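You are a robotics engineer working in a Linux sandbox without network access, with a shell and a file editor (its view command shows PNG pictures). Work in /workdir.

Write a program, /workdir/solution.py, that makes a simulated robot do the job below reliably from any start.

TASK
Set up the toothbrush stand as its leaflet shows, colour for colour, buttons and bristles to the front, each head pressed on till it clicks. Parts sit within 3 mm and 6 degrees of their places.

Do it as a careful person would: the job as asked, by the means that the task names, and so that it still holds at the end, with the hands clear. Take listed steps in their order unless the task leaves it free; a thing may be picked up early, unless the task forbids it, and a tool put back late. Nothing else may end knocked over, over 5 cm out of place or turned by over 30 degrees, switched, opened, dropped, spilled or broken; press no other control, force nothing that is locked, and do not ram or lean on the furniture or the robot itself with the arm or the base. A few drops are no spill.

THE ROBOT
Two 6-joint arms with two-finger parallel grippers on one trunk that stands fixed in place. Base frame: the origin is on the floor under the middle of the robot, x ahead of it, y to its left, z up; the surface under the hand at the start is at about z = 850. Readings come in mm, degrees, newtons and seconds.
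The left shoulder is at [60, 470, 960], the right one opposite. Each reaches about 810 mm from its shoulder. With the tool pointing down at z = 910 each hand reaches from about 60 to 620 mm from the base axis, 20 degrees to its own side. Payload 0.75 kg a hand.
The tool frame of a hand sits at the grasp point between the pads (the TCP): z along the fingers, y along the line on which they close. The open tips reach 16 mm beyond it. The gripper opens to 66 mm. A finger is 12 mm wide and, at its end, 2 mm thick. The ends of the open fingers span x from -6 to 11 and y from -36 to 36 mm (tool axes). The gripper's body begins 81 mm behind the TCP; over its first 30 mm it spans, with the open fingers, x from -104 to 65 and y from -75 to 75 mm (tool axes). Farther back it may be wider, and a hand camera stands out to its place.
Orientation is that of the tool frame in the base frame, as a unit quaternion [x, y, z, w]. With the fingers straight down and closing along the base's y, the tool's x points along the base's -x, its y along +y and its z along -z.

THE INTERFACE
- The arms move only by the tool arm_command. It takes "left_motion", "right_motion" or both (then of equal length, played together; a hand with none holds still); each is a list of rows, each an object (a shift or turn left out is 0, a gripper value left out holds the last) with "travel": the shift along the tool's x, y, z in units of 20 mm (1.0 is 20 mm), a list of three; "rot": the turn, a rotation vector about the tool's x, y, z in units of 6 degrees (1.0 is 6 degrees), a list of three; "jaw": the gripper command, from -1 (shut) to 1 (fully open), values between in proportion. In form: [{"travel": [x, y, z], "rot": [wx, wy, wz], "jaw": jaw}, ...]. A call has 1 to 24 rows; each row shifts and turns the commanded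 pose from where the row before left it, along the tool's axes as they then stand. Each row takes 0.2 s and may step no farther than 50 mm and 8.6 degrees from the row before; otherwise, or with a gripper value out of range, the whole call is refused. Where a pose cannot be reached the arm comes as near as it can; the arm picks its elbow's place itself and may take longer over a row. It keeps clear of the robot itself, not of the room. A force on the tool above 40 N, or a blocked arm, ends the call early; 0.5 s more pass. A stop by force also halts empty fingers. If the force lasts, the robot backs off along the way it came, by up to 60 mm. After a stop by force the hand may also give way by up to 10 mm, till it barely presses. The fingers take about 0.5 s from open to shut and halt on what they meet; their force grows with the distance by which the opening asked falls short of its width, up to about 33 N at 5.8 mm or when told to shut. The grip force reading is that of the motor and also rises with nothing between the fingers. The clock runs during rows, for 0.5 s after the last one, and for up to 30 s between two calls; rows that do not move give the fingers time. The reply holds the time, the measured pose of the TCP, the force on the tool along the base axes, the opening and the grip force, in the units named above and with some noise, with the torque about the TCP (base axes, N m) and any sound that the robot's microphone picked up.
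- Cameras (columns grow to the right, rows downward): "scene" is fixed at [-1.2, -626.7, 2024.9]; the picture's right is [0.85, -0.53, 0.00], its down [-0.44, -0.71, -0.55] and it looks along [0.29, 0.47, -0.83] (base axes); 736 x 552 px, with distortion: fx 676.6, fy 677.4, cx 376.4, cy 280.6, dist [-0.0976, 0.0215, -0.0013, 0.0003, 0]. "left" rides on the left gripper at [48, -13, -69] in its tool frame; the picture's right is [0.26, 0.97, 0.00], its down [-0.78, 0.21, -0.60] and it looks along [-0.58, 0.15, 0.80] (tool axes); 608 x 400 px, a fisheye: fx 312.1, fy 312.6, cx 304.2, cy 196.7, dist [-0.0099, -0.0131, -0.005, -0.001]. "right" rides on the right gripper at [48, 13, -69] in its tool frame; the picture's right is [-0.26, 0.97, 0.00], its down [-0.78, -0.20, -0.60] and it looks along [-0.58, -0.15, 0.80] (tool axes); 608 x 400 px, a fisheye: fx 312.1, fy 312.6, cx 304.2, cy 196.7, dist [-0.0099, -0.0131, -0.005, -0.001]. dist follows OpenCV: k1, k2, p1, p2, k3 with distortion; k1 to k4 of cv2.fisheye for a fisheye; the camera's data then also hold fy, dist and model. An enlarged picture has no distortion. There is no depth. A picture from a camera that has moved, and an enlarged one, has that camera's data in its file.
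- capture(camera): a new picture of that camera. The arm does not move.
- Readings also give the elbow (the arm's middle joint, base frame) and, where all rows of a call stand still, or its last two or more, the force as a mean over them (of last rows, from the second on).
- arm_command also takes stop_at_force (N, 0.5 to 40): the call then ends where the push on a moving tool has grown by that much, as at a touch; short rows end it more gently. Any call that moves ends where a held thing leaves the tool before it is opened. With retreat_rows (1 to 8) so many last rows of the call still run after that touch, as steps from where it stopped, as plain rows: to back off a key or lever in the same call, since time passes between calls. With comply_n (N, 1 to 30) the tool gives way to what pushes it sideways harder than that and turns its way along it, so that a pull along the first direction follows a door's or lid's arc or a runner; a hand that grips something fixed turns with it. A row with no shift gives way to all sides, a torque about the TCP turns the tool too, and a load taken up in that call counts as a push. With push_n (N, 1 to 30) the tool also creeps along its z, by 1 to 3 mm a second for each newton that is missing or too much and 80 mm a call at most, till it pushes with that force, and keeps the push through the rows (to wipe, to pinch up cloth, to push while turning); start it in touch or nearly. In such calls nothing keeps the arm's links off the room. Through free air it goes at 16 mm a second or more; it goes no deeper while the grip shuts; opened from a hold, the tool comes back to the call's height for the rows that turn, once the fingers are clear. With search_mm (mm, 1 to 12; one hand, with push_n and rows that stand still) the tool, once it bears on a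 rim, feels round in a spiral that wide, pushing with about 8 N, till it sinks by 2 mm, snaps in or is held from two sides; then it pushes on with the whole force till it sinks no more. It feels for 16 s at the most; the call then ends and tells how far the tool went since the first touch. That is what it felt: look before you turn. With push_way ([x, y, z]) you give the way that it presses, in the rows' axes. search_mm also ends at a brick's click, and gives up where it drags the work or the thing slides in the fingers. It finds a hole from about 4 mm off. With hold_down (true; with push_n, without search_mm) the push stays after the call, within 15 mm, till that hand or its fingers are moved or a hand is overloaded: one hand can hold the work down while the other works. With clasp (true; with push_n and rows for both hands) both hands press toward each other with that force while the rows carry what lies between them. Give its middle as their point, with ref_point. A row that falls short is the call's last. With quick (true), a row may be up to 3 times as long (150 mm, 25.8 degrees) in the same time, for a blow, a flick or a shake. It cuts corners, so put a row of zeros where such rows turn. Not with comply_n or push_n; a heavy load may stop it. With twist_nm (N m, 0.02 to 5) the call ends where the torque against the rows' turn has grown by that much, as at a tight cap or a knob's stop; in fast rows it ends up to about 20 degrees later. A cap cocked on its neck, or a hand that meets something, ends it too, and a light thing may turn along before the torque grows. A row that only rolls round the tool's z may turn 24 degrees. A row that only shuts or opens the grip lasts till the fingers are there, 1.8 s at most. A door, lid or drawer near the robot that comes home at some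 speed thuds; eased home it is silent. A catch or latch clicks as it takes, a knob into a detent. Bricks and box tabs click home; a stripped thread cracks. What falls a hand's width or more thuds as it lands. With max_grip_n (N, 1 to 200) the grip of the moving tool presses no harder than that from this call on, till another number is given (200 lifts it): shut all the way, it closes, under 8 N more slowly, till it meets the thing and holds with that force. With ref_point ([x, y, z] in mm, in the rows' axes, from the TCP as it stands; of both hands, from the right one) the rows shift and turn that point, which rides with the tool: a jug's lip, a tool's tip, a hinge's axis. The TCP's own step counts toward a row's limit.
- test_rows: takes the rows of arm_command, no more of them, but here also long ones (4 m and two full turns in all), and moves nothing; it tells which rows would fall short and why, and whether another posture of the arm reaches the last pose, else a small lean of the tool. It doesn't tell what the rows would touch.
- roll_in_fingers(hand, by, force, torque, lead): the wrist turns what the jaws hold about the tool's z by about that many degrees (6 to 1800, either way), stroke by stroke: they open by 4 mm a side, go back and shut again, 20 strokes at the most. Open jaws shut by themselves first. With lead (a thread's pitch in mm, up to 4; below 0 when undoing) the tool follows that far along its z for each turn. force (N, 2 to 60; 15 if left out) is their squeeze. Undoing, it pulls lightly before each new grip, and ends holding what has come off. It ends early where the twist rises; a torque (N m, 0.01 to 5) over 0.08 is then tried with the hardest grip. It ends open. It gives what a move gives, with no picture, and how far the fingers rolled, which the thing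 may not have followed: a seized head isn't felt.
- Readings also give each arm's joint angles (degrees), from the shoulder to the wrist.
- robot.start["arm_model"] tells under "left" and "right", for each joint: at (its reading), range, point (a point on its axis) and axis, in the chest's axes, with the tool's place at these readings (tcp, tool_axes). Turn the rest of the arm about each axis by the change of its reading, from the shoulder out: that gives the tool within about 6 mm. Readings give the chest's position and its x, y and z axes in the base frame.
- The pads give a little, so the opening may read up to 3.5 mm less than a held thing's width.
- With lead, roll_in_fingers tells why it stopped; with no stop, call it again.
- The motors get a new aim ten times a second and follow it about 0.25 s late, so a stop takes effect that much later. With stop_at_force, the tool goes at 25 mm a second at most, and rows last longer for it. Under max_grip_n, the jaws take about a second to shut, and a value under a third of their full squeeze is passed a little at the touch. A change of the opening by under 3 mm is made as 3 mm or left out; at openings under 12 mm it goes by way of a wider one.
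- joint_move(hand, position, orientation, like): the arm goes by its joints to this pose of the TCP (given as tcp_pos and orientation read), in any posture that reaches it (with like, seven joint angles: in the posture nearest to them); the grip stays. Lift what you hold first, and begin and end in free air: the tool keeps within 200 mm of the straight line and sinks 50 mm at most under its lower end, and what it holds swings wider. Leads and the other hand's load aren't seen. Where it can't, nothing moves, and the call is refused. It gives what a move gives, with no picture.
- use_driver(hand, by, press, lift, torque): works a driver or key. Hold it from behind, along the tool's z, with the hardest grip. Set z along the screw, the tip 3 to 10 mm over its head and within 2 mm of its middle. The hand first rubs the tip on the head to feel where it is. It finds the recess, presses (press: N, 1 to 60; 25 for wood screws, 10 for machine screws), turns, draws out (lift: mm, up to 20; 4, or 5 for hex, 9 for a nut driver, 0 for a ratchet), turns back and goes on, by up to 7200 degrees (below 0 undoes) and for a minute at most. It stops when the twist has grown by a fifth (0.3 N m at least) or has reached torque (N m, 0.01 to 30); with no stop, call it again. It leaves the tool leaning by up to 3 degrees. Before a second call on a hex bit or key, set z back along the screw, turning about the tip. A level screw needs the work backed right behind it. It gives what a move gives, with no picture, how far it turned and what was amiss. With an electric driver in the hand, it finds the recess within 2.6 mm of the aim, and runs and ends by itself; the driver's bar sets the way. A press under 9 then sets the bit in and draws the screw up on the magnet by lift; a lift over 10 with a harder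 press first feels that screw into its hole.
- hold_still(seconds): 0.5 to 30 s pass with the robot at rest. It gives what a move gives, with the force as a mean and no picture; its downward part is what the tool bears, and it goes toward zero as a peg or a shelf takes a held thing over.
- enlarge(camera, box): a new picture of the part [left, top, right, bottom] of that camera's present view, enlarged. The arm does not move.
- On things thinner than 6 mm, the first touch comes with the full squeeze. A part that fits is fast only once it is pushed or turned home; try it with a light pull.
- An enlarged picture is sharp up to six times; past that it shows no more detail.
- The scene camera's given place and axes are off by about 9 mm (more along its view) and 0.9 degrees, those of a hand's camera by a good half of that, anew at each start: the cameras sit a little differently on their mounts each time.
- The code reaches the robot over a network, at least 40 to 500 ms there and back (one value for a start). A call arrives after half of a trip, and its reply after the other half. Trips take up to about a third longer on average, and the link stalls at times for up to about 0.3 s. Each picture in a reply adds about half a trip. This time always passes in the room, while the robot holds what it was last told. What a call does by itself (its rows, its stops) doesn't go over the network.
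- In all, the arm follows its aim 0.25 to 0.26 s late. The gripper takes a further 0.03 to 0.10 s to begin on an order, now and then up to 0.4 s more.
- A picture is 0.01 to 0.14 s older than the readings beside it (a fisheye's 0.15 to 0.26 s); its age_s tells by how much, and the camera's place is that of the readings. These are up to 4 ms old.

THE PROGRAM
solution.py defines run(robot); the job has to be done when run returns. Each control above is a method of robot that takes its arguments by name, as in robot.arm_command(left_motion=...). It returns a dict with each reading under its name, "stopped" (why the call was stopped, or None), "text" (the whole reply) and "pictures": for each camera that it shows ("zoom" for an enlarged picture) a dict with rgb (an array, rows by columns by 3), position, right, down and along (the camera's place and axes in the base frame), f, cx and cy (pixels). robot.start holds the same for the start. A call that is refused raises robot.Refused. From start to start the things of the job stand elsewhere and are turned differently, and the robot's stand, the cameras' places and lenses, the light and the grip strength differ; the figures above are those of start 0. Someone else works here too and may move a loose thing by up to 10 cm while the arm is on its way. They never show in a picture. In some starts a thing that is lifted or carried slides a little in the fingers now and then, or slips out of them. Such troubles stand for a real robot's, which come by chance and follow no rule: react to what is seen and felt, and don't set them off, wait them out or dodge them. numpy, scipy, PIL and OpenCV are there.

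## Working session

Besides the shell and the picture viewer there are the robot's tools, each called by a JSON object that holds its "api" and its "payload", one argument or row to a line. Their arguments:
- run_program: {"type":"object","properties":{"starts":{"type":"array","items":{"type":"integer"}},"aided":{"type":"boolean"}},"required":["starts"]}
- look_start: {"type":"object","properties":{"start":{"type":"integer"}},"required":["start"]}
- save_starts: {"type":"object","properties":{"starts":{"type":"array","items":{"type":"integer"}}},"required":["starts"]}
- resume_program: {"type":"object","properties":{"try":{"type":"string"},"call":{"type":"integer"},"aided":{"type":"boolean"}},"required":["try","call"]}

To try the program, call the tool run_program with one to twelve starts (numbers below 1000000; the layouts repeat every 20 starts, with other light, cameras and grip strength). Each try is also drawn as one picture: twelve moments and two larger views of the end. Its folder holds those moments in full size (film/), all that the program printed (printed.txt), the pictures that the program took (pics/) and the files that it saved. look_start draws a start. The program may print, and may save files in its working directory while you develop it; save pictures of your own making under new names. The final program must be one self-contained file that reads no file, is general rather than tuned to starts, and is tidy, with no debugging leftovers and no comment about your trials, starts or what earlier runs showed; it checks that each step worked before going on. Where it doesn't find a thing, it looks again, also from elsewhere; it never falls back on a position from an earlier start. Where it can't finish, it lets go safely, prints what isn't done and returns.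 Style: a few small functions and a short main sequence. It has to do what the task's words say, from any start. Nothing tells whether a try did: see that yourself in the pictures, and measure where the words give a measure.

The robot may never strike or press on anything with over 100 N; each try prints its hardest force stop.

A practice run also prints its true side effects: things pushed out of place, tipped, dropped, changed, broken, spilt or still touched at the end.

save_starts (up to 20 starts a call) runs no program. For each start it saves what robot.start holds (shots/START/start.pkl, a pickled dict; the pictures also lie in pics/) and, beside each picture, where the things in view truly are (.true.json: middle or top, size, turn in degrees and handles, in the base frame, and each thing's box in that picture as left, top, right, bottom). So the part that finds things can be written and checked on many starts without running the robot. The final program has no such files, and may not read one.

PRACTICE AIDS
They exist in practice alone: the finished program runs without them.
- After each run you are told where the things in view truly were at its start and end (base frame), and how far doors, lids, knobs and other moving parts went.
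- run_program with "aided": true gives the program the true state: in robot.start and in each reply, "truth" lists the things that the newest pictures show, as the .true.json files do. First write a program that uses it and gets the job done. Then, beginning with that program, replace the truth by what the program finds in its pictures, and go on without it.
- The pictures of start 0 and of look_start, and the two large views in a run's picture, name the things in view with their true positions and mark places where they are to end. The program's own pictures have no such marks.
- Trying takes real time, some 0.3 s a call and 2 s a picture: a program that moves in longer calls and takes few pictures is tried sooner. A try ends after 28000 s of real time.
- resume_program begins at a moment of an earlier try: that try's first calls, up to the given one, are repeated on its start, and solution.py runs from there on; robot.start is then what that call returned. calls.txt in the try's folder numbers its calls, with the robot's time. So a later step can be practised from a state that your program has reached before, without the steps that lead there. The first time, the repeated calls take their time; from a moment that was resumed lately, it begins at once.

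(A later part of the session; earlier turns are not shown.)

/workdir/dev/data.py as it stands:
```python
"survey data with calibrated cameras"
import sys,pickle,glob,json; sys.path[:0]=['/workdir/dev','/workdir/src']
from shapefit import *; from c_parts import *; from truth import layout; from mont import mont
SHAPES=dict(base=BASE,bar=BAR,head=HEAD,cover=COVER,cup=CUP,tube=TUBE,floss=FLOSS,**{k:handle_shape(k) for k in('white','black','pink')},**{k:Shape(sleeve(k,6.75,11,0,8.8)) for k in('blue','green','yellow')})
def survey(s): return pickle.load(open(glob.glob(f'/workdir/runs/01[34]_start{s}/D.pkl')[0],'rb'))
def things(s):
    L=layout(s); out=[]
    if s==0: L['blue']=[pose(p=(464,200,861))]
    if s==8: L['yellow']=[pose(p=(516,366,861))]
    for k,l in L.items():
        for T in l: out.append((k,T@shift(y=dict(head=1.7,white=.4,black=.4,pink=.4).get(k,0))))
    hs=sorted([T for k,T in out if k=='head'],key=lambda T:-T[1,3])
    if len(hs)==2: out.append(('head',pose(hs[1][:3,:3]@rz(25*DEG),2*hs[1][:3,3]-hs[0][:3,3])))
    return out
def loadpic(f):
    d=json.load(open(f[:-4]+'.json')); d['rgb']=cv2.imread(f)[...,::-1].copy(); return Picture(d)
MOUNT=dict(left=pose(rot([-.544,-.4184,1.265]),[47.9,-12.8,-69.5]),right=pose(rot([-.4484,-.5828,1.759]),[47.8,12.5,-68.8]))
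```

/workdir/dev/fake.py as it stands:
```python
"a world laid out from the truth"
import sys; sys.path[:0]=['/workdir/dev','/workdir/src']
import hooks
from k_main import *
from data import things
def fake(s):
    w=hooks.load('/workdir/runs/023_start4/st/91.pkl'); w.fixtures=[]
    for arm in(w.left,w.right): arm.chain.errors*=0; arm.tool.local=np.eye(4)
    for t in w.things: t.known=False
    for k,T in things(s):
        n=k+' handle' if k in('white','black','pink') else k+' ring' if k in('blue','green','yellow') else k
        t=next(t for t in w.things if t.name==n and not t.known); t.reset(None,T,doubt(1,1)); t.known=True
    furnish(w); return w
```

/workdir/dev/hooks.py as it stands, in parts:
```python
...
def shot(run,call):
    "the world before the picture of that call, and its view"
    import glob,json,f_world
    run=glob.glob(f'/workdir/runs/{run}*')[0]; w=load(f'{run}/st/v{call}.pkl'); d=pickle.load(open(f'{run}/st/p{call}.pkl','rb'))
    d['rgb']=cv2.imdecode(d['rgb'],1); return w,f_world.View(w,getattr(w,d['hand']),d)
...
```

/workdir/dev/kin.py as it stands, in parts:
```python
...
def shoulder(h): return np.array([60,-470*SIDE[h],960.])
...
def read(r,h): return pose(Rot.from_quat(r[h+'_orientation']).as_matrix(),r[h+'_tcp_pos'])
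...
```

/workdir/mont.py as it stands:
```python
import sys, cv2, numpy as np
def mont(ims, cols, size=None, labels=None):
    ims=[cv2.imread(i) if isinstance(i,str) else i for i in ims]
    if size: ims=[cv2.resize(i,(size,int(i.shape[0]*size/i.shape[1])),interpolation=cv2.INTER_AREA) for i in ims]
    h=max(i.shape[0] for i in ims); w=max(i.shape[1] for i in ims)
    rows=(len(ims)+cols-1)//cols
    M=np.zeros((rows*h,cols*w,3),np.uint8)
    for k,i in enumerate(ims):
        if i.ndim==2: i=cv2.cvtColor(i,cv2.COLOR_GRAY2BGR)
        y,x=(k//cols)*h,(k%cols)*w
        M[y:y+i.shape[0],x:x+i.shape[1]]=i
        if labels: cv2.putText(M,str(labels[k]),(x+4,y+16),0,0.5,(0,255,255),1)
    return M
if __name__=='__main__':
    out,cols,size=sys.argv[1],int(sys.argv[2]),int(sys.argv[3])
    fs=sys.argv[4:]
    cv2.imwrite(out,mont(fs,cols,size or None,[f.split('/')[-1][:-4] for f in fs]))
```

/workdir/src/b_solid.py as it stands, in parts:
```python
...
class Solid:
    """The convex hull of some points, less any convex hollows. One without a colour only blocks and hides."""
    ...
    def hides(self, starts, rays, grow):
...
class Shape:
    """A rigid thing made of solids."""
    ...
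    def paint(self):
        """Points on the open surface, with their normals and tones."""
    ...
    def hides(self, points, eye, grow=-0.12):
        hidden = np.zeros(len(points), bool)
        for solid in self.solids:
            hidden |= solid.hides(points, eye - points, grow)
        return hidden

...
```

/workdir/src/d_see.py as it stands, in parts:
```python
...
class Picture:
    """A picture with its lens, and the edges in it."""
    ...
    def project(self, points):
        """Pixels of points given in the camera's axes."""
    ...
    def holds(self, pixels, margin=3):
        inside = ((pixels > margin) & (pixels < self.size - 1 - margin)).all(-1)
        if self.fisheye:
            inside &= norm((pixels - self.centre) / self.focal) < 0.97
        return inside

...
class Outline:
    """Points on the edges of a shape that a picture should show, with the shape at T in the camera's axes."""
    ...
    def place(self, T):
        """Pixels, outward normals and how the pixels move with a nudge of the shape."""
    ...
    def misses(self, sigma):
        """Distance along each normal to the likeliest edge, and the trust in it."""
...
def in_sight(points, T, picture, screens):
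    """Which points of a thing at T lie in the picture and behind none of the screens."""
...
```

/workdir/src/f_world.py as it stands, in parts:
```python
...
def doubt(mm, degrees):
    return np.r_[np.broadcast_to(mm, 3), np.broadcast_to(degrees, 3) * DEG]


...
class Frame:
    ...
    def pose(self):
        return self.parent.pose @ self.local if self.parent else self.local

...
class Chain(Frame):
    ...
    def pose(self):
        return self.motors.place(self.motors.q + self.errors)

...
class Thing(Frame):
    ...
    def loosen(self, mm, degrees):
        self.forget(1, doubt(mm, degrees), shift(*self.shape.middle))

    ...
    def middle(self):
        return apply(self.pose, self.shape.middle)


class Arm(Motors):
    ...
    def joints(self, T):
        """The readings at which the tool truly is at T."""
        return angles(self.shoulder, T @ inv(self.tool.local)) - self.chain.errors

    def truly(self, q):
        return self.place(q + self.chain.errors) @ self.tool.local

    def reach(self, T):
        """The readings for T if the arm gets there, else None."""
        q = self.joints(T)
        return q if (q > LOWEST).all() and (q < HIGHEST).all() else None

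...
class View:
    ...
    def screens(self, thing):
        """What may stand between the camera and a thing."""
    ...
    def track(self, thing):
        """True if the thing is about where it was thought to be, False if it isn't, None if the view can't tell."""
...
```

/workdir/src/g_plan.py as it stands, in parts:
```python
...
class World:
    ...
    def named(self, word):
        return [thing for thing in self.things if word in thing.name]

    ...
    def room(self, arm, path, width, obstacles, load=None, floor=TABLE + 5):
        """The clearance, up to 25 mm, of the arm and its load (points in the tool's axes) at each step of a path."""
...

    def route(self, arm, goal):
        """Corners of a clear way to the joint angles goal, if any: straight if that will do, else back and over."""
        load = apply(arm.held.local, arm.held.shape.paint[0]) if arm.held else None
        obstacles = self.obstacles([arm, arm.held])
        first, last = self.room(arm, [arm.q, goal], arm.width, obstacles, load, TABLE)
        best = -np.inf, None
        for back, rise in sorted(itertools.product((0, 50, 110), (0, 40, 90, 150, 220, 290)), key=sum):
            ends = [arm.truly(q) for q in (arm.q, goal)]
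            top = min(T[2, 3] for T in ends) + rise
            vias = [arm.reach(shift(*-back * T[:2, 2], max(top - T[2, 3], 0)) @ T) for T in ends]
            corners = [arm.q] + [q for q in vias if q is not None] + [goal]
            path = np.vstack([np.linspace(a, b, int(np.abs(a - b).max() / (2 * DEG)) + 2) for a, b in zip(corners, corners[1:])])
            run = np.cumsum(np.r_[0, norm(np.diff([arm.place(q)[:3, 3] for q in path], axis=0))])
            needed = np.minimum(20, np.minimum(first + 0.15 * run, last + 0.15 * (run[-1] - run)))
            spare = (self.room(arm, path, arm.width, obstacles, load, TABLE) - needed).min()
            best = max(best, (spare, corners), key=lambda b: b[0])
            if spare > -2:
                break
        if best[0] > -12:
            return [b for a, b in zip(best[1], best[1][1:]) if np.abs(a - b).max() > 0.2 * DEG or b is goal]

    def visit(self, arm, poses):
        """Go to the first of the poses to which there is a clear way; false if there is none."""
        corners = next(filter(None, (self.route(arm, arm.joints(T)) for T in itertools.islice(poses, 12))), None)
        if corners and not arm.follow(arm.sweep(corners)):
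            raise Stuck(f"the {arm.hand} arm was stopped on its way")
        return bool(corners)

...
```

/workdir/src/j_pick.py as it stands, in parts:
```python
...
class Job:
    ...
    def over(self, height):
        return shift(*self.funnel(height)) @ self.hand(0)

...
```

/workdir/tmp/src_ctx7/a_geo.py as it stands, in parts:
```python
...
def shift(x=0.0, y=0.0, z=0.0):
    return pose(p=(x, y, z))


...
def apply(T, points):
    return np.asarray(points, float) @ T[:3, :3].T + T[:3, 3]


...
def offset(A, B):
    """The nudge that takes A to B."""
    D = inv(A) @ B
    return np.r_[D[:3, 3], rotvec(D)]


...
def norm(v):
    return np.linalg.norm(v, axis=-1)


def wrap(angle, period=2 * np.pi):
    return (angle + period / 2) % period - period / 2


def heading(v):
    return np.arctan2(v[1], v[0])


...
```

```bash
cd /workdir; export OMP_NUM_THREADS=1 OPENBLAS_NUM_THREADS=1
python - <<'E'
s=open('src/g_plan.py').read()
a=s.index('    def route(self, arm, goal):'); b=s.index('    def visit(self')
s=s[:a]+'''    def route(self, arm, goal):
        """Corners of a clear way to the joint angles goal, if any: straight if that will do, else aside and over."""
        load = apply(arm.held.local, arm.held.shape.paint[0]) if arm.held else None
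        obstacles, ends = self.obstacles([arm, arm.held]), [arm.truly(q) for q in (arm.q, goal)]
        first, last = self.room(arm, [arm.q, goal], arm.width, obstacles, load, TABLE)
        lowest, best = min(T[2, 3] for T in ends), (-12, None)

        def via(T, aside, top):
            home = arm.shoulder[:2] - T[:2, 3]
            d = (0 * home, -50 * T[:2, 2], (-70, 0), -110 * T[:2, 2], (-130, 0), 130 * home / norm(home))[aside]
            tries = (arm.reach(shift(*d, z) @ T) for z in np.arange(max(top - T[2, 3], 0), -1, -20))
            return next(([q] for q in tries if q is not None), [])

        for out, back, rise in sorted(itertools.product(range(6), range(6), (0, 40, 90, 150, 220, 290)), key=lambda c: np.dot(c, (40, 40, 1))):
            corners = [arm.q, *via(ends[0], out, lowest + rise), *via(ends[1], back, lowest + rise), goal]
            path = np.vstack([np.linspace(a, b, int(np.abs(a - b).max() / (2 * DEG)) + 2) for a, b in zip(corners, corners[1:])])
            run = np.cumsum(np.r_[0, norm(np.diff([arm.place(q)[:3, 3] for q in path], axis=0))])
            needed = np.minimum(20, np.minimum(first + 0.15 * run, last + 0.15 * (run[-1] - run)))
            spare = (self.room(arm, path, arm.width, obstacles, load, TABLE) - needed).min()
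            if spare > best[0]:
                best = spare, [b for a, b in zip(corners, corners[1:]) if np.abs(a - b).max() > 0.2 * DEG or b is goal]
            if spare > -2:
                break
        self.spare = best[0]  # DEV
        return best[1]

'''+s[b:]
open('src/g_plan.py','w').write(s)
E
cat tmp/pl4.py; cat > tmp/t1.py <<'E'
import sys; sys.path[:0]=['/workdir/dev']
from fake import *
import time
for run,c in (('041_start27',238),('041_start24',293),('041_start22',723)):
    w=hooks.load(f'runs/{run}/st/v{c}.pkl'); arm=w.left; bar=w.named('bar')[0]; t=arm.held
    if t.name=='cover': Ts=[h.pose@shift(0,-3.75,54.3+46)@pose(rz(k*np.pi/2))@inv(t.local) for h in w.named('head') for k in range(4)]
    else: Ts=[bar.pose@shift(z=42)@inv(t.local)]
    for T in Ts:
        if arm.reach(T) is None: continue
        t0=time.time(); r=w.route(arm,arm.joints(T)); print(run,T[:3,3],w.spare,r and [arm.truly(q)[:3,3].round() for q in r],'%.1fs'%(time.time()-t0))
E
python tmp/t1.py; grep -E "plan|LOST|MOVED|END|SLID" runs/041_start22/log.txt | tail -22 | cut -c1-150
```

```text
import sys; sys.path[:0]=['/workdir/dev']
from fake import *
import k_main,time
out=[]
def detail(j):
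    o=[]; w=j.world; arm=j.arm
    for E,T in ((upright(j.thing.pose),)*2,(j.goal@shift(z=j.way.drop),)*2):
        T=E@j.grip; path=[arm.joints(P) for P in (T,T@shift(z=-20),T@shift(z=-45),shift(z=j.way.clear-j.way.drop+10)@T)]; wd=min(j.width+MARGIN,66)
        obs=[(t.name,t.shape,t.pose) for t in w.things if t is not j.thing]+[('fix%d'%i,*f) for i,f in enumerate(w.fixtures)]+[('self',j.thing.shape,E)]
        g=sorted((w.room(arm,path[:3] if n=='self' else path,wd,[(s,P)],floor=0).min(),n) for n,s,P in obs)[:2]
        o.append('az%.0f s%.1f '%(heading(T[:,2])/DEG,max(map(strain,path)))+','.join('%s %.0f'%(hooks.short(n),d) for d,n in g))
    return '[h%s t%s '%j.chosen[1][0][1:3]+' | '.join(o)+']'
def do(j):
    out.append('%s%s%.1f'%(j.thing.name[0],j.arm.hand[0].upper(),j.cost)+(detail(j) if j.cost>float(sys.argv[2]) else '')); j.thing.reset(j.host,j.seat,doubt(1,1)); j.thing.placed=True
Job.carry=Job.do=do; Job.check=lambda j:None; k_main.locate=lambda w,t:None; k_main.turn_base=lambda w:None
k_main.slide_base=lambda w,p:w.base.reset(None,pose(rz(FACING),p),doubt(1,1))
for s in eval(sys.argv[1]):
    w=fake(s); out.clear(); t=time.time()
    try: set_up(w)
    except Stuck as e: out.append(str(e))
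    print(s,*out,'%.0fs'%(time.time()-t),flush=True)
041_start27 [ 430.7     0.9  1034.54] 0.0 [array([ 450.,  210., 1048.]), array([ 301.,    1., 1048.]), array([ 431.,    1., 1035.])] 2.5s
041_start24 [ 387.84  -18.43 1034.4 ] -0.39717458731093913 [array([ 411.,  221., 1050.]), array([ 258.,  -18., 1050.]), array([ 388.,  -18., 1034.])] 2.5s
041_start22 [ 428.94  145.91 1146.86] 0.0 [array([ 329., -108., 1063.]), array([ 359.,  146., 1147.]), array([ 429.,  146., 1147.])] 5.4s
041_start22 [ 427.52  144.39 1146.85] -0.6039744912702147 [array([ 329., -108.,  913.]), array([ 358.,  144., 1147.]), array([ 428.,  144., 1147.])] 0.7s
041_start22 [ 431.41   81.1  1146.72] -0.6039744912702147 [array([ 329., -108.,  913.]), array([ 301.,   81., 1147.]), array([ 431.,   81., 1147.])] 3.1s
041_start22 [ 429.97   79.6  1146.7 ] -0.6039744912702147 [array([ 329., -108.,  913.]), array([ 360.,   80., 1147.]), array([ 430.,   80., 1147.])] 0.8s
[250] END pink handle True True [-1.4 -0.   0.6  0.7  0.  -1.5]
[256] plan white handle left 0.2 (((0, 62, 50, 0), (1, 62, 50, 0)), 0)
[294] END white handle True True [-1.1  0.9 -0.   0.6 -0.4  0.2]
[300] plan black handle left 0.6 (((0, 114, 35, 90), (1, 114, 35, 90)), 0)
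[309] SLID black handle
[352] END black handle True True [-0.9  0.3  0.4  0.3 -0.1  1.4]
[357] plan green ring left 0.7 (((0, 4.8, 30, 10), (1, 4.8, 30, 10)), 0)
[397] END green ring True True [ 0.1  0.2 -0.6  0.   0.  -0.3]
[402] plan yellow ring left 0.6 (((0, 4.8, 30, 340), (1, 4.8, 30, 0)), 20)
[442] END yellow ring True True [-0.3 -0.2 -0.1  0.  -0.1  0.1]
[447] plan blue ring left 0.7 (((0, 4.8, 30, 100), (1, 4.8, 30, 0)), 260)
[487] END blue ring True True [ 0.3  0.  -0.4 -0.1 -0.3 -0.1]
[497] plan head left 1.8 (((0, 16, 45, 80), (1, 16, 45, 80)), 0)
[541] END head True True [ 0.   0.2 -0.2  1.1 -0.1  1.9]
[548] plan head right 3.0 (((0, 16, 50, 120), (1, 16, 50, 120)), 0)
[596] END head True True [-0.1 -0.   0.1  0.3  0.4  1.1]
[599] plan head right 2.2 (((0, 16, 45, 140), (1, 16, 45, 140)), 0)
[651] END head True True [ 0.2 -0.3 -0.  -0.4 -0.7  0.1]
[658] plan cover right 0.4 (((0, 17, 25, 180), (1, 17, 25, 270)), 90)
[710] plan cover left 0.5 (((0, 17, 35, 180), (1, 17, 35, 0)), 180)
  File "/workdir/src/g_plan.py", line 100, in move
g_plan.Stuck: the left arm has no clear way
```

```bash
cd /workdir; awk -F'[][]' '$2>=470' runs/041_start39/log.txt | grep -E "plan|down|END|TRUE|LOST|MOVED|SLID|!!|MARK|turn |rel |held|spy head|grip" | cut -c1-150 | head -90
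```

```text
[474] turn head 0.0 43.071761297316264 11.969481671723104
[477] turn head 355.0 36.28581646933552 18.860480149380084
[480] turn head 0.0 44.61606649910894 11.763753649444192
[480] plan head right 2.2 (((0, 16, 50, 120), (1, 16, 50, 120)), 0)
[487] grip 13.3 15.3
[489]   spy head [366, -171, 929] y-107 t1 d36
[489] held [ 0.7 -0.3 -0.1 -0.1 -1.   0.1]
[493]   spy head [384, 86, 1101] y-87 t1 d310
[493] SLID head
[499]   spy head [388, 89, 1084] y-83 t4 d18
[500] rel [ 2.6  7.6 27.3  3.7  0.4  5.2]
[510] SLID head
[511] SLID head
[517]   spy head [385, 89, 1084] y-92 t1 d3
[518] rel [ 2.1  1.5 29.1 -0.4  0.6  0. ]
[526] down 1 [-2.7  0.4 12.5  0.5  1.1  0.6] [2.5 7.4 7.5]
[528] rel [-3.1  0.  12.7  0.1  1.8  1.4]
[533] !! arm_command None heard: snap
[538]   spy head [383, 92, 1055] y-91 t0 d13
[540] rel [ 0.5  0.4 -0.  -1.   0.6  2.1]
[540] END head True True [ 0.5  0.4 -0.  -1.   0.6  2.1]
[540] TRUE head at [-65.9  25.7 205. ] yaw 1 tilt 0 | est [-66.2  25.8 205.1] yaw 2.5 age 0
[540] MARK head cpu 67
[546] plan head right 2.8 (((0, 16, 50, 90), (1, 16, 50, 90)), 0)
[554] grip 14.0 15.3
[556]   spy head [367, -233, 929] y-75 t0 d36
[556] held [ 0.1  0.3  0.5 -0.3  0.1  0.4]
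[561]   spy head [384, 18, 1102] y-71 t0 d67
[566]   spy head [383, 24, 1082] y-72 t0 d21
[567] rel [ 1.9  1.8 26.8  0.1  0.3 -0.3]
[575] down 0 [-1.9  2.2 11.7  1.4  0.6  0.1] [ 2.2  6.8 10.2]
[576]   spy head [383, 28, 1067] y-72 t1 d16
[577] rel [-1.8  2.3 12.2  1.4  0.5 -0. ]
[591] rel [-0.2 -0.8  0.5  0.1  0.2  0.1]
[591] END head True False [-0.2 -0.8  0.5  0.1  0.2  0.1]
[591] TRUE head at [  0.1  26.  205. ] yaw 21 tilt 0 | est [ -1.4  25.2 205.3] yaw -0.3 age 0
[601] grip 13.7 13
[603] rel [-0.1  0.   0.  -0.  -0.1  0. ]
[606] rel [ 0.7 -0.   0.   0.  -0.2 -0.3]
[620] rel [-0.3 -0.9  0.5 -1.1  0.1  0.3]
[620] END head True False [-0.3 -0.9  0.5 -1.1  0.1  0.3]
[620] TRUE head at [  0.1  26.  205. ] yaw 21 tilt 0 | est [ -1.5  25.7 205.7] yaw 0.0 age 0
[629] grip 13.5 13
[631] rel [-0.  -0.  -0.  -0.3 -0.2  0.5]
[634] rel [ 0.2  0.1  0.1  0.1  0.1 -0.1]
[648] rel [ 0.  -0.3  0.3  0.2  0.1 16.8]
[648] END head True False [ 0.  -0.3  0.3  0.2  0.1 16.8]
[648] TRUE head at [  0.1  27.  205. ] yaw 21 tilt 0 | est [ -1.   26.3 205.3] yaw 17.7 age 0
[648] MARK head cpu 78
[653] plan head right 0.8 (((0, 16, 45, 10), (1, 16, 45, 10)), 0)
[664] grip 13.5 15.3
[666] held [-0.4 -0.9 -0.3 -0.6  0.3 -1.2]
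[676] rel [ 4.7  3.  29.2  1.2  0.1 -0.2]
[685] down 0 [-1.1  1.3  1.4  1.2  0.4  0.1] [-0.2  1.   1.9]
[687] rel [-1.   1.2  1.4  1.2  0.3  0. ]
[694]   spy head [350, -158, 893] y-5 t0 d21
[694] plan head right 1.8 (((0, 16, 45, 90), (1, 16, 45, 90)), 0)
[705] grip 14.0 15.3
[707] SLID head
[708] SLID head
[709] SLID head
[709] held [ 0.3  0.3  0.3 -0.   0.3 -0.2]
[715] SLID head
[723] rel [ 0.8 -0.2 26.2 -0.4 -0.1 -0.3]
[732] down 0 [-0.9 -0.8  1.  -0.5 -0.1  0.2] [0.9 1.9 2.2]
[734] rel [-0.4 -0.5  2.7  1.1  2.1  2.5]
[737] rel [-0.6 -1.8  2.3 -0.6  0.7  0.9]
[742] !! arm_command None heard: thud
[746] rel [ 0.   0.   4.  -0.  -0.   1.1]
[746] END head False False [ 0.   0.   4.  -0.  -0.   1.1]
[746] TRUE head at [  0.1  27.  205. ] yaw 21 tilt 0 | est [ 65.   26.2 209.2] yaw 1.2 age 0
[746] LOST the head isn't in its place
[752] MOVED head False [ 396. -328.  854.]
```

```bash
cd /workdir; grep -E "view|unknown" runs/041_start30/log.txt | tail -22 | grep -oE "^\[[0-9]+\] (view [0-9]+ .|unknown.*)|\?(whit|blac|pink|head)[A-Z]? [^ ]+" | tr '\n' ' ' | cut -c1-2500
```

```text
[17] view 12 r [17] view 13 r ?head .48/.47/s1.0/z1 ?head .43/.62/s1.0/z0 ?head .25/.33/s1.0/z0 ?head .48/.47/s1.0/z1 ?head .43/.62/s1.0/z0 ?head .25/.33/s1.0/z0 ?head .48/.47/s1.0/z1 ?head .43/.62/s1.0/z0 ?head .25/.33/s1.0/z0 [20] view 14 r [20] view 15 r ?head .39/.68/s1.0/z1 ?head .31/.73/s1.0/z0 ?head .24/.66/s.7/z0 ?head .27/.65/s1.0/z0 ?head .39/.68/s1.0/z1 ?head .31/.73/s1.0/z0 ?head .24/.66/s.7/z0 ?head .27/.65/s1.0/z0 ?head .39/.68/s1.0/z1 ?head .31/.73/s1.0/z0 ?head .24/.66/s.7/z0 ?head .27/.65/s1.0/z0 [22] view 16 r [22] view 17 r ?head .40/.34/s1.0/z1 ?head .36/.67/s1.0/z1 ?head .75/.50/s.3/z1 ?head .40/.34/s1.0/z1 ?head .36/.67/s1.0/z1 ?head .75/.50/s.3/z1 ?head .40/.34/s1.0/z1 ?head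 .36/.67/s1.0/z1 ?head .75/.50/s.3/z1 [24] view 18 r [24] view 19 r ?head .77/.72/s1.0/z1 ?head .76/.73/s1.0/z2 ?head .58/.76/s.6/z1 ?head .77/.77/s1.0/z2 ?head .54/.77/s.6/z1 ?head .54/.34/s.4/z2 ?head .56/.76/s.6/z1 ?head .31/.77/s.8/z2 [26] view 20 r [26] view 21 r ?head .28/.51/s1.0/z1 ?head .41/.61/s1.0/z0 ?head .42/.28/s1.0/z1 ?head .24/.74/s1.0/z1 [29] view 22 l [29] view 23 l [31] view 24 l [33] view 25 l [35] view 26 l [37] view 27 l [37] view 28 l ?whitH .73/.84/s.9/z1 ?whitH .32/.85/s.9/z3 ?whitH .35/.68/s1.0/z1 ?whitH .41/.58/s1.0/z1 ?blacH .86/.70/s.9/z1 ?pinkH .82/.73/s1.0/z1 ?pinkH .30/.26/s1.0/z1 ?pinkH .23/.29/s1.0/z1 ?pinkH .92/.26/s.5/z8 [39] view 29 l [39] view 30 l [41] view 31 l [41] view 32 l [42] unknown ['head'] 
```

```bash
cd /workdir; awk -F'[][]' '$2>=686 && $2<=746' runs/041_start39/log.txt | grep -E "view|turn|press" | sed -E 's/ (base|bar|whitH|blacH|pinkH|tube|cup|flos|cove|blueR|yellR|greeR) [^ ]+//g' | cut -c1-170;  awk -F'[][]' '$2>=470 && $2<=480' runs/041_start39/log.txt | grep -E "view|turn|press" | sed -E 's/ (base|bar|whitH|blacH|pinkH|tube|cup|flos|cove|blueR|yellR|greeR) [^ ]+//g' | cut -c1-170
```

```text
[686] view 197 r head .83/.16/s.5/z4
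[687] view 198 l
[694] view 199 r head .93/.82/s1.0/z1
[699] view 200 r head .82/.65/s1.0/z2 head .86/.82/s.7/z0 head .83/.76/s.7/z1
[701] view 201 r head .80/.43/s1.0/z1 head .81/.83/s.7/z0 head .69/.96/s.3/z0
[707] view 202 r head .83/.21/s.5/z2
[708] view 203 r head .71/.23/s.5/z2
[709] view 204 r head .83/.24/s.6/z0
[715] view 205 r head .75/.27/s.6/z0 head .74/.66/s.8/z1
[716] view 206 r head .64/.87/s.1/z2 head .74/.65/s.8/z1
[717] view 207 l head .61/.87/s.9/z2 head .84/.81/s.4/z2 head .81/.89/s1.0/z2
[722] view 208 r head .49/.87/s.1/z6
[723] view 209 l head .05/.73/s.2/z1 head .83/.88/s.7/z2
[733] view 210 r 
[734] view 211 l head .56/.70/s.7/z3 head .82/.86/s.5/z1
[736] view 212 r head .42/.19/s.4/z2
[737] view 213 l head .55/.67/s.7/z1 head .82/.86/s.5/z1
[738] press 5 [-1.2 -2.7 -3.6 -1.3 -0.1  0.9] [-0.4 -0.7  1. ] 14.0
[739] press 10 [-1.9 -2.4 -4.4 -1.2  0.   0.9] [0.3 0.8 8.1] 14.0
[744] view 214 r head .29/.53/s1.0/z3 head .92/.92/s.5/z1 head .77/.86/s.3/z1
[745] view 215 r head .46/.49/s.7/z4
[746] view 216 l head .28/.75/s.9/z1 head .82/.86/s.5/z1
[473] view 132 r head .90/.78/s1.0/z1 head .81/.67/s1.0/z1 head .86/.69/s1.0/z1
[474] view 133 r head .84/.76/s1.0/z3 head 1.00/.50/s.0/z1
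[474] turn head 0.0 43.071761297316264 11.969481671723104
[476] view 134 r head .88/.74/s1.0/z1 head .93/.81/s1.0/z1 head .92/.78/s1.0/z1 head .87/.88/s1.0/z1
[477] view 135 r head .85/.83/s1.0/z3
[477] turn head 355.0 36.28581646933552 18.860480149380084
[479] view 136 r head .86/.82/s1.0/z1 head .89/.83/s1.0/z0 head .87/.69/s1.0/z1 head .90/.78/s1.0/z1
[480] view 137 r head 1.00/.50/s.0/z0 head .83/.75/s1.0/z2
[480] turn head 0.0 44.61606649910894 11.763753649444192
```

```bash
cd /workdir; python mont.py tmp/m.png 4 330 runs/041_start39/ov/{133,135,137,202,206,208,209,210,211,212,213,215}.jpg
```

```text
(no output)
```

View /workdir/tmp/m.png

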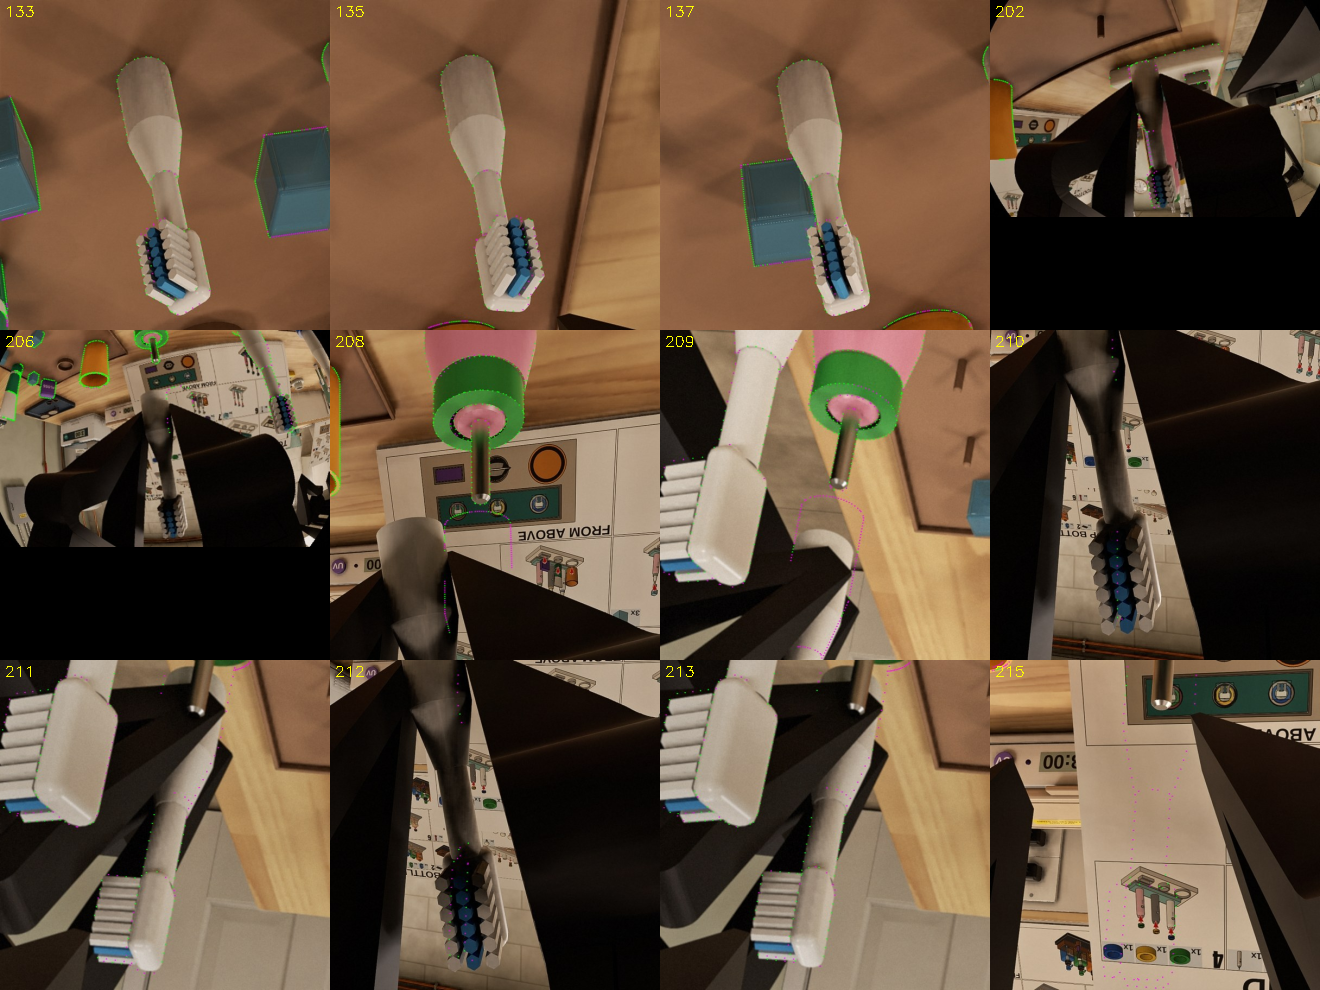

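```bash
cd /workdir; export OMP_NUM_THREADS=1 OPENBLAS_NUM_THREADS=1
cat > dev/bench.py <<'E'
"recorded zoom views with the true yaw of the things in them"
from fake import *
import pickle,glob,os
def calls(run):
    L=[]; f=open(f'/workdir/runs/{run}/log.pkl','rb')
    try:
        while 1: L.append(pickle.load(f))
    except EOFError: return L
def views(runs,word,zoom=True):
    for run in runs:
        L=calls(run); shots=sorted(int(os.path.basename(f)[1:-4]) for f in glob.glob(f'/workdir/runs/{run}/st/p*.pkl')); first=shots[0]-next(i for i,l in enumerate(L) if l[0] in('capture','enlarge'))
        for c in shots:
            name,kw,d=L[c-first]
            if zoom and name!='enlarge' or not os.path.exists(f'/workdir/runs/{run}/st/v{c}.pkl'): continue
            tr=d.get('truth') or []; tr=tr['things'] if isinstance(tr,dict) else tr
            tr=[x for x in tr if 'centre' in x and word in x['name']]
            if not tr: continue
            w,v=hooks.shot(run,c)
            for t in w.things:
                if not t.known or word not in t.name: continue
                x=min(tr,key=lambda x:norm(t.middle-x['centre']))
                if norm(t.middle-x['centre'])<14 and Outline(t.shape,inv(v.pose)@t.pose,v.picture,v.screens(t)).share>.3: yield run,c,w,v,t,x
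E
cat > tmp/y1.py <<'E'
import sys; sys.path[:0]=['/workdir/dev']
from bench import *
out=[]
for run,c,w,v,t,x in views(['041_start22','041_start36','041_start39'],'head'):
    if any(k.parent is t or k.name=='cover' and norm(k.middle-t.middle)<60 and k.middle[2]>900 for k in w.things): continue
    for u in sorted(w.things,key=lambda u:-u.shape.radius):
        if u.known and u is not t: v.track(u)
    est=heading(t.pose[:,0])/DEG; t.local=t.local@pose(rz(wrap((x['yaw']-est)*DEG))); t.loosen(.3,(.3,.3,1))
    f,J=v.fit(t)
    if f.edges<.6: continue
    T=f.T@pose(rz(wrap(x['yaw']*DEG-heading((v.pose@f.T)[:,0])))); eye=inv(T)[:3,3]-(0,0,66)
    top=v.picture.project(apply(T,[(0,-5,66)]))[0]
    if not v.picture.holds(top,20): continue
    out.append(dict(run=run,c=c,T=T,screens=v.screens(t),pic=pickle.load(open(f'runs/{run}/st/p{c}.pkl','rb')),az=wrap(heading(eye)+np.pi/2)/DEG,el=np.arcsin(eye[2]/norm(eye))/DEG,scale=v.picture.focal[0]/norm(eye),held=t is v.arm.held))
pickle.dump(out,open('tmp/heads.pkl','wb')); print(len(out))
ims=[]
for o in out:
    p=Picture(dict(o['pic'],rgb=cv2.imdecode(o['pic']['rgb'],1))); u=p.project(apply(o['T'],[(0,-4,66)]))[0]; h=int(17*o['scale'])
    im=cv2.resize(cv2.getRectSubPix(p.rgb,(2*h,2*h),tuple(u))[...,::-1],(130,130)); cv2.putText(im,'%d a%.0f e%.0f s%.0f'%(len(ims),o['az'],o['el'],o['scale']),(2,11),0,.36,(0,255,255)); ims.append(im)
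ims+=[ims[0]*0]*(-len(ims)%10); cv2.imwrite('tmp/m.png',np.vstack([np.hstack(ims[i:i+10]) for i in range(0,len(ims),10)]))
E
time python tmp/y1.py
```

```text
85
real	0m23.795s
user	0m20.385s
sys	0m3.280s
```

View /workdir/tmp/m.png

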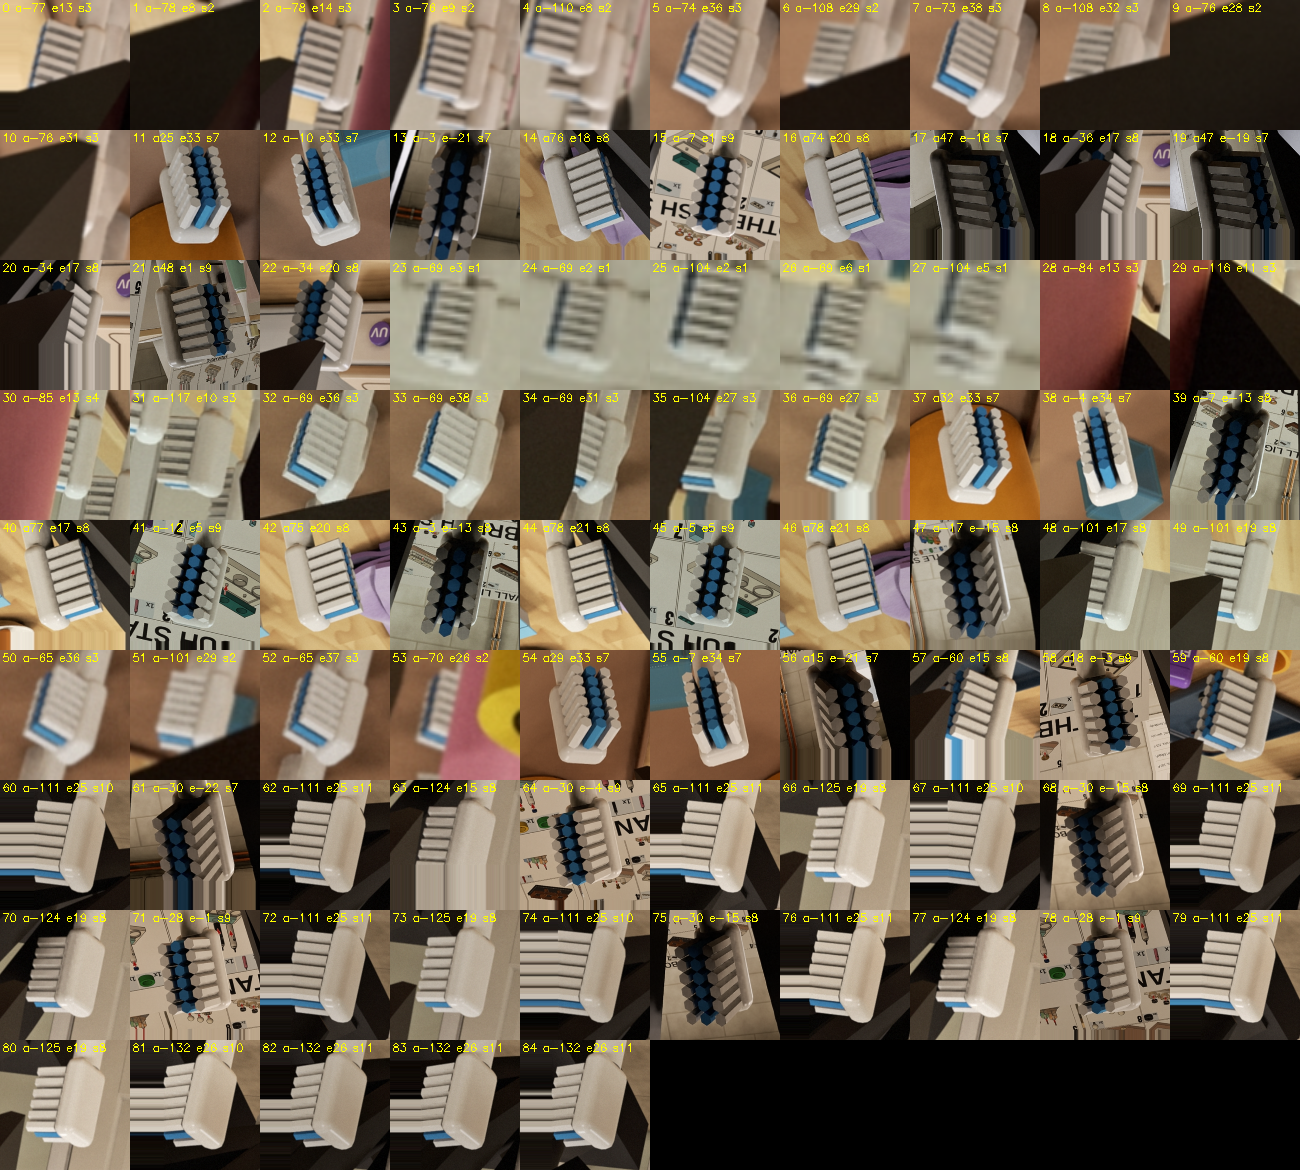

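```bash
cd /workdir; export OMP_NUM_THREADS=1 OPENBLAS_NUM_THREADS=1
cat > tmp/y2.py <<'E'
import sys; sys.path[:0]=['/workdir/dev']
from bench import *
import time
H=[dict(o,i=i) for i,o in enumerate(pickle.load(open('tmp/heads.pkl','rb'))) if o['scale']>5.5]
def tuft(x,z,ph=0,r=1.74): 
    a=np.arange(6)*np.pi/3+ph; return [(x+r*np.cos(b),y,z+r*np.sin(b)) for b in a for y in(-2.4,-10.9)]
def fine(ph,cre): return Shape(*HEAD.solids[:3],*[Solid(tuft(3.43*i,66.07+3.63*k,ph),'white' if i else 'bristle',creases=cre) for i in(-1,0,1) for k in range(-2,3)])
M=dict(coarse=HEAD,f0=fine(0,False),f0c=fine(0,True),f30=fine(np.pi/6,False),f30c=fine(np.pi/6,True))
for o in H: o['p']=Picture(dict(o['pic'],rgb=cv2.imdecode(o['pic']['rgb'],1)))
for n,sh in M.items():
    t0=time.time(); E=[]
    for o in H:
        e=[]
        for d in(-5,5):
            f=Fit(sh,o['T']@pose(rz(d*DEG)),np.diag(doubt(.4,(.4,.4,5))**2),o['p'],o['screens']); e.append(offset(o['T'],f.T)[5]/DEG)
        E.append(e+[f.edges])
    E=np.array(E); fr=np.array([abs(o['az'])<50 for o in H])
    print(n,'front rms %.1f med %.1f | side rms %.1f med %.1f | edges %.2f  %.2fs'%(np.sqrt((E[fr,:2]**2).mean()),np.median(abs(E[fr,:2])),np.sqrt((E[~fr,:2]**2).mean()),np.median(abs(E[~fr,:2])),E[:,2].mean(),(time.time()-t0)/len(H)/2))
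    if len(sys.argv)>1 and n==sys.argv[1]: print(*['%d:%.0f,%.0f'%(o['i'],*e[:2]) for o,e in zip(H,E)])
E
python tmp/y2.py f30c
```

```text
coarse front rms 3.0 med 2.2 | side rms 1.0 med 0.3 | edges 0.81  0.05s
f0 front rms 2.1 med 1.4 | side rms 0.9 med 0.4 | edges 0.67  0.04s
f0c front rms 2.5 med 1.2 | side rms 1.0 med 0.4 | edges 0.59  0.04s
f30 front rms 2.2 med 1.7 | side rms 0.9 med 0.2 | edges 0.67  0.04s
f30c front rms 2.9 med 1.2 | side rms 0.6 med 0.2 | edges 0.60  0.04s
11:-1,-1 12:-0,0 13:-3,-2 14:1,1 15:-5,-6 16:-1,-0 17:-4,1 18:-2,-2 19:-1,3 20:-2,1 21:-1,-0 22:-1,-3 37:-1,-1 38:-2,2 39:-0,0 40:0,1 41:-3,1 42:-1,0 43:-5,-1 44:0,1 45:1,-2 46:-0,1 47:2,2 48:0,0 49:-0,0 54:-1,1 55:-0,-0 56:0,14 57:-1,-0 58:1,-1 59:-2,-1 60:-0,0 61:-2,6 62:-0,-0 63:1,2 64:0,1 65:-0,0 66:-1,0 67:0,0 68:-3,0 69:-0,0 70:-2,1 71:-0,2 72:-0,0 73:-0,0 74:-0,0 75:-3,0 76:-0,0 77:0,1 78:0,2 79:-0,0 80:-0,0 81:-0,0 82:-1,0 83:-1,0 84:-0,1
```

```bash
cd /workdir; export OMP_NUM_THREADS=1 OPENBLAS_NUM_THREADS=1
cat > tmp/y3.py <<'E'
import sys; sys.path[:0]=['/workdir/dev']
from bench import *
import time
H=[dict(o,i=i) for i,o in enumerate(pickle.load(open('tmp/heads.pkl','rb'))) if o['scale']>5.5]
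for o in H: o['p']=Picture(dict(o['pic'],rgb=cv2.imdecode(o['pic']['rgb'],1)))
BL=np.array([(x,-11.25,z) for x in(-1.2,0,1.2) for z in np.linspace(58.8,73.3,5)]+[(x,y,74.55) for x in(-1.2,0,1.2) for y in(-4,-7,-10)])
turns=np.arange(-180,180,3); res=[]
for o in H:
    p=o['p']; sc=o['scale']; E=[];B=[]
    for a in turns:
        T=o['T']@pose(rz(a*DEG)); ol=Outline(HEAD,T,p,o['screens']); m,tr=ol.misses(1+.3*sc) if len(ol.points) else np.zeros((2,0))
        E.append((tr*np.exp(-(m/(.7+.3*sc))**2)-.3)[~ol.round].sum()*ol.spacing/sc)
        vis=~HEAD.hides(BL,inv(T)[:3,3])&in_sight(BL,T,p,o['screens']); u,v=(p.project(apply(T,BL))+.5).clip(0,p.size-1).astype(int).T
        t=p.smooth[v,u]; B.append((np.clip((t[:,2]-t[:,1])/.3,0,1)-.4)@vis)
    res.append((o['i'],o['az'],np.array(E),np.array(B)))
pickle.dump(res,open('tmp/y3.pkl','wb'))
for k in(0,1,2,4):
    out=[]
    for i,az,E,B in res:
        S=E+k*B; b=S.argmax(); riv=abs(wrap(turns-turns[b],360))>12; out.append((i,turns[b],S[b]-S[riv].max()))
    e=np.array(out); print(k,'bad',[(int(i),int(t),round(m,1)) for i,t,m in out if abs(t)>4],'rms good %.1f'%np.sqrt((e[abs(e[:,1])<8,1]**2).mean()),'margins',np.percentile(e[abs(e[:,1])<8,2],(0,10,50)))
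E
python tmp/y3.py
```

```text
0 bad [(15, -24, np.float64(0.1)), (17, 48, np.float64(12.8)), (18, 153, np.float64(1.3)), (19, 48, np.float64(8.8)), (20, 156, np.float64(0.5)), (21, -6, np.float64(8.6)), (47, -15, np.float64(1.1)), (56, 15, np.float64(2.2)), (58, 15, np.float64(6.7)), (63, 6, np.float64(12.2))] rms good 2.3 margins [ 0.46  3.22 22.99]
1 bad [(17, 48, np.float64(5.8)), (18, 153, np.float64(1.3)), (19, 48, np.float64(2.3)), (20, 156, np.float64(1.5)), (21, -6, np.float64(13.5)), (56, 15, np.float64(2.9)), (63, 6, np.float64(16.6))] rms good 2.3 margins [ 4.1  10.64 31.42]
2 bad [(18, 153, np.float64(1.3)), (20, 156, np.float64(1.5)), (56, 15, np.float64(2.9)), (63, 6, np.float64(16.7))] rms good 2.2 margins [ 1.25 15.88 33.87]
4 bad [(14, 6, np.float64(48.7)), (18, 153, np.float64(1.3)), (20, 156, np.float64(1.5)), (40, 6, np.float64(43.3)), (56, 15, np.float64(2.9)), (63, 6, np.float64(16.7))] rms good 2.6 margins [11.82 21.39 37.28]
```

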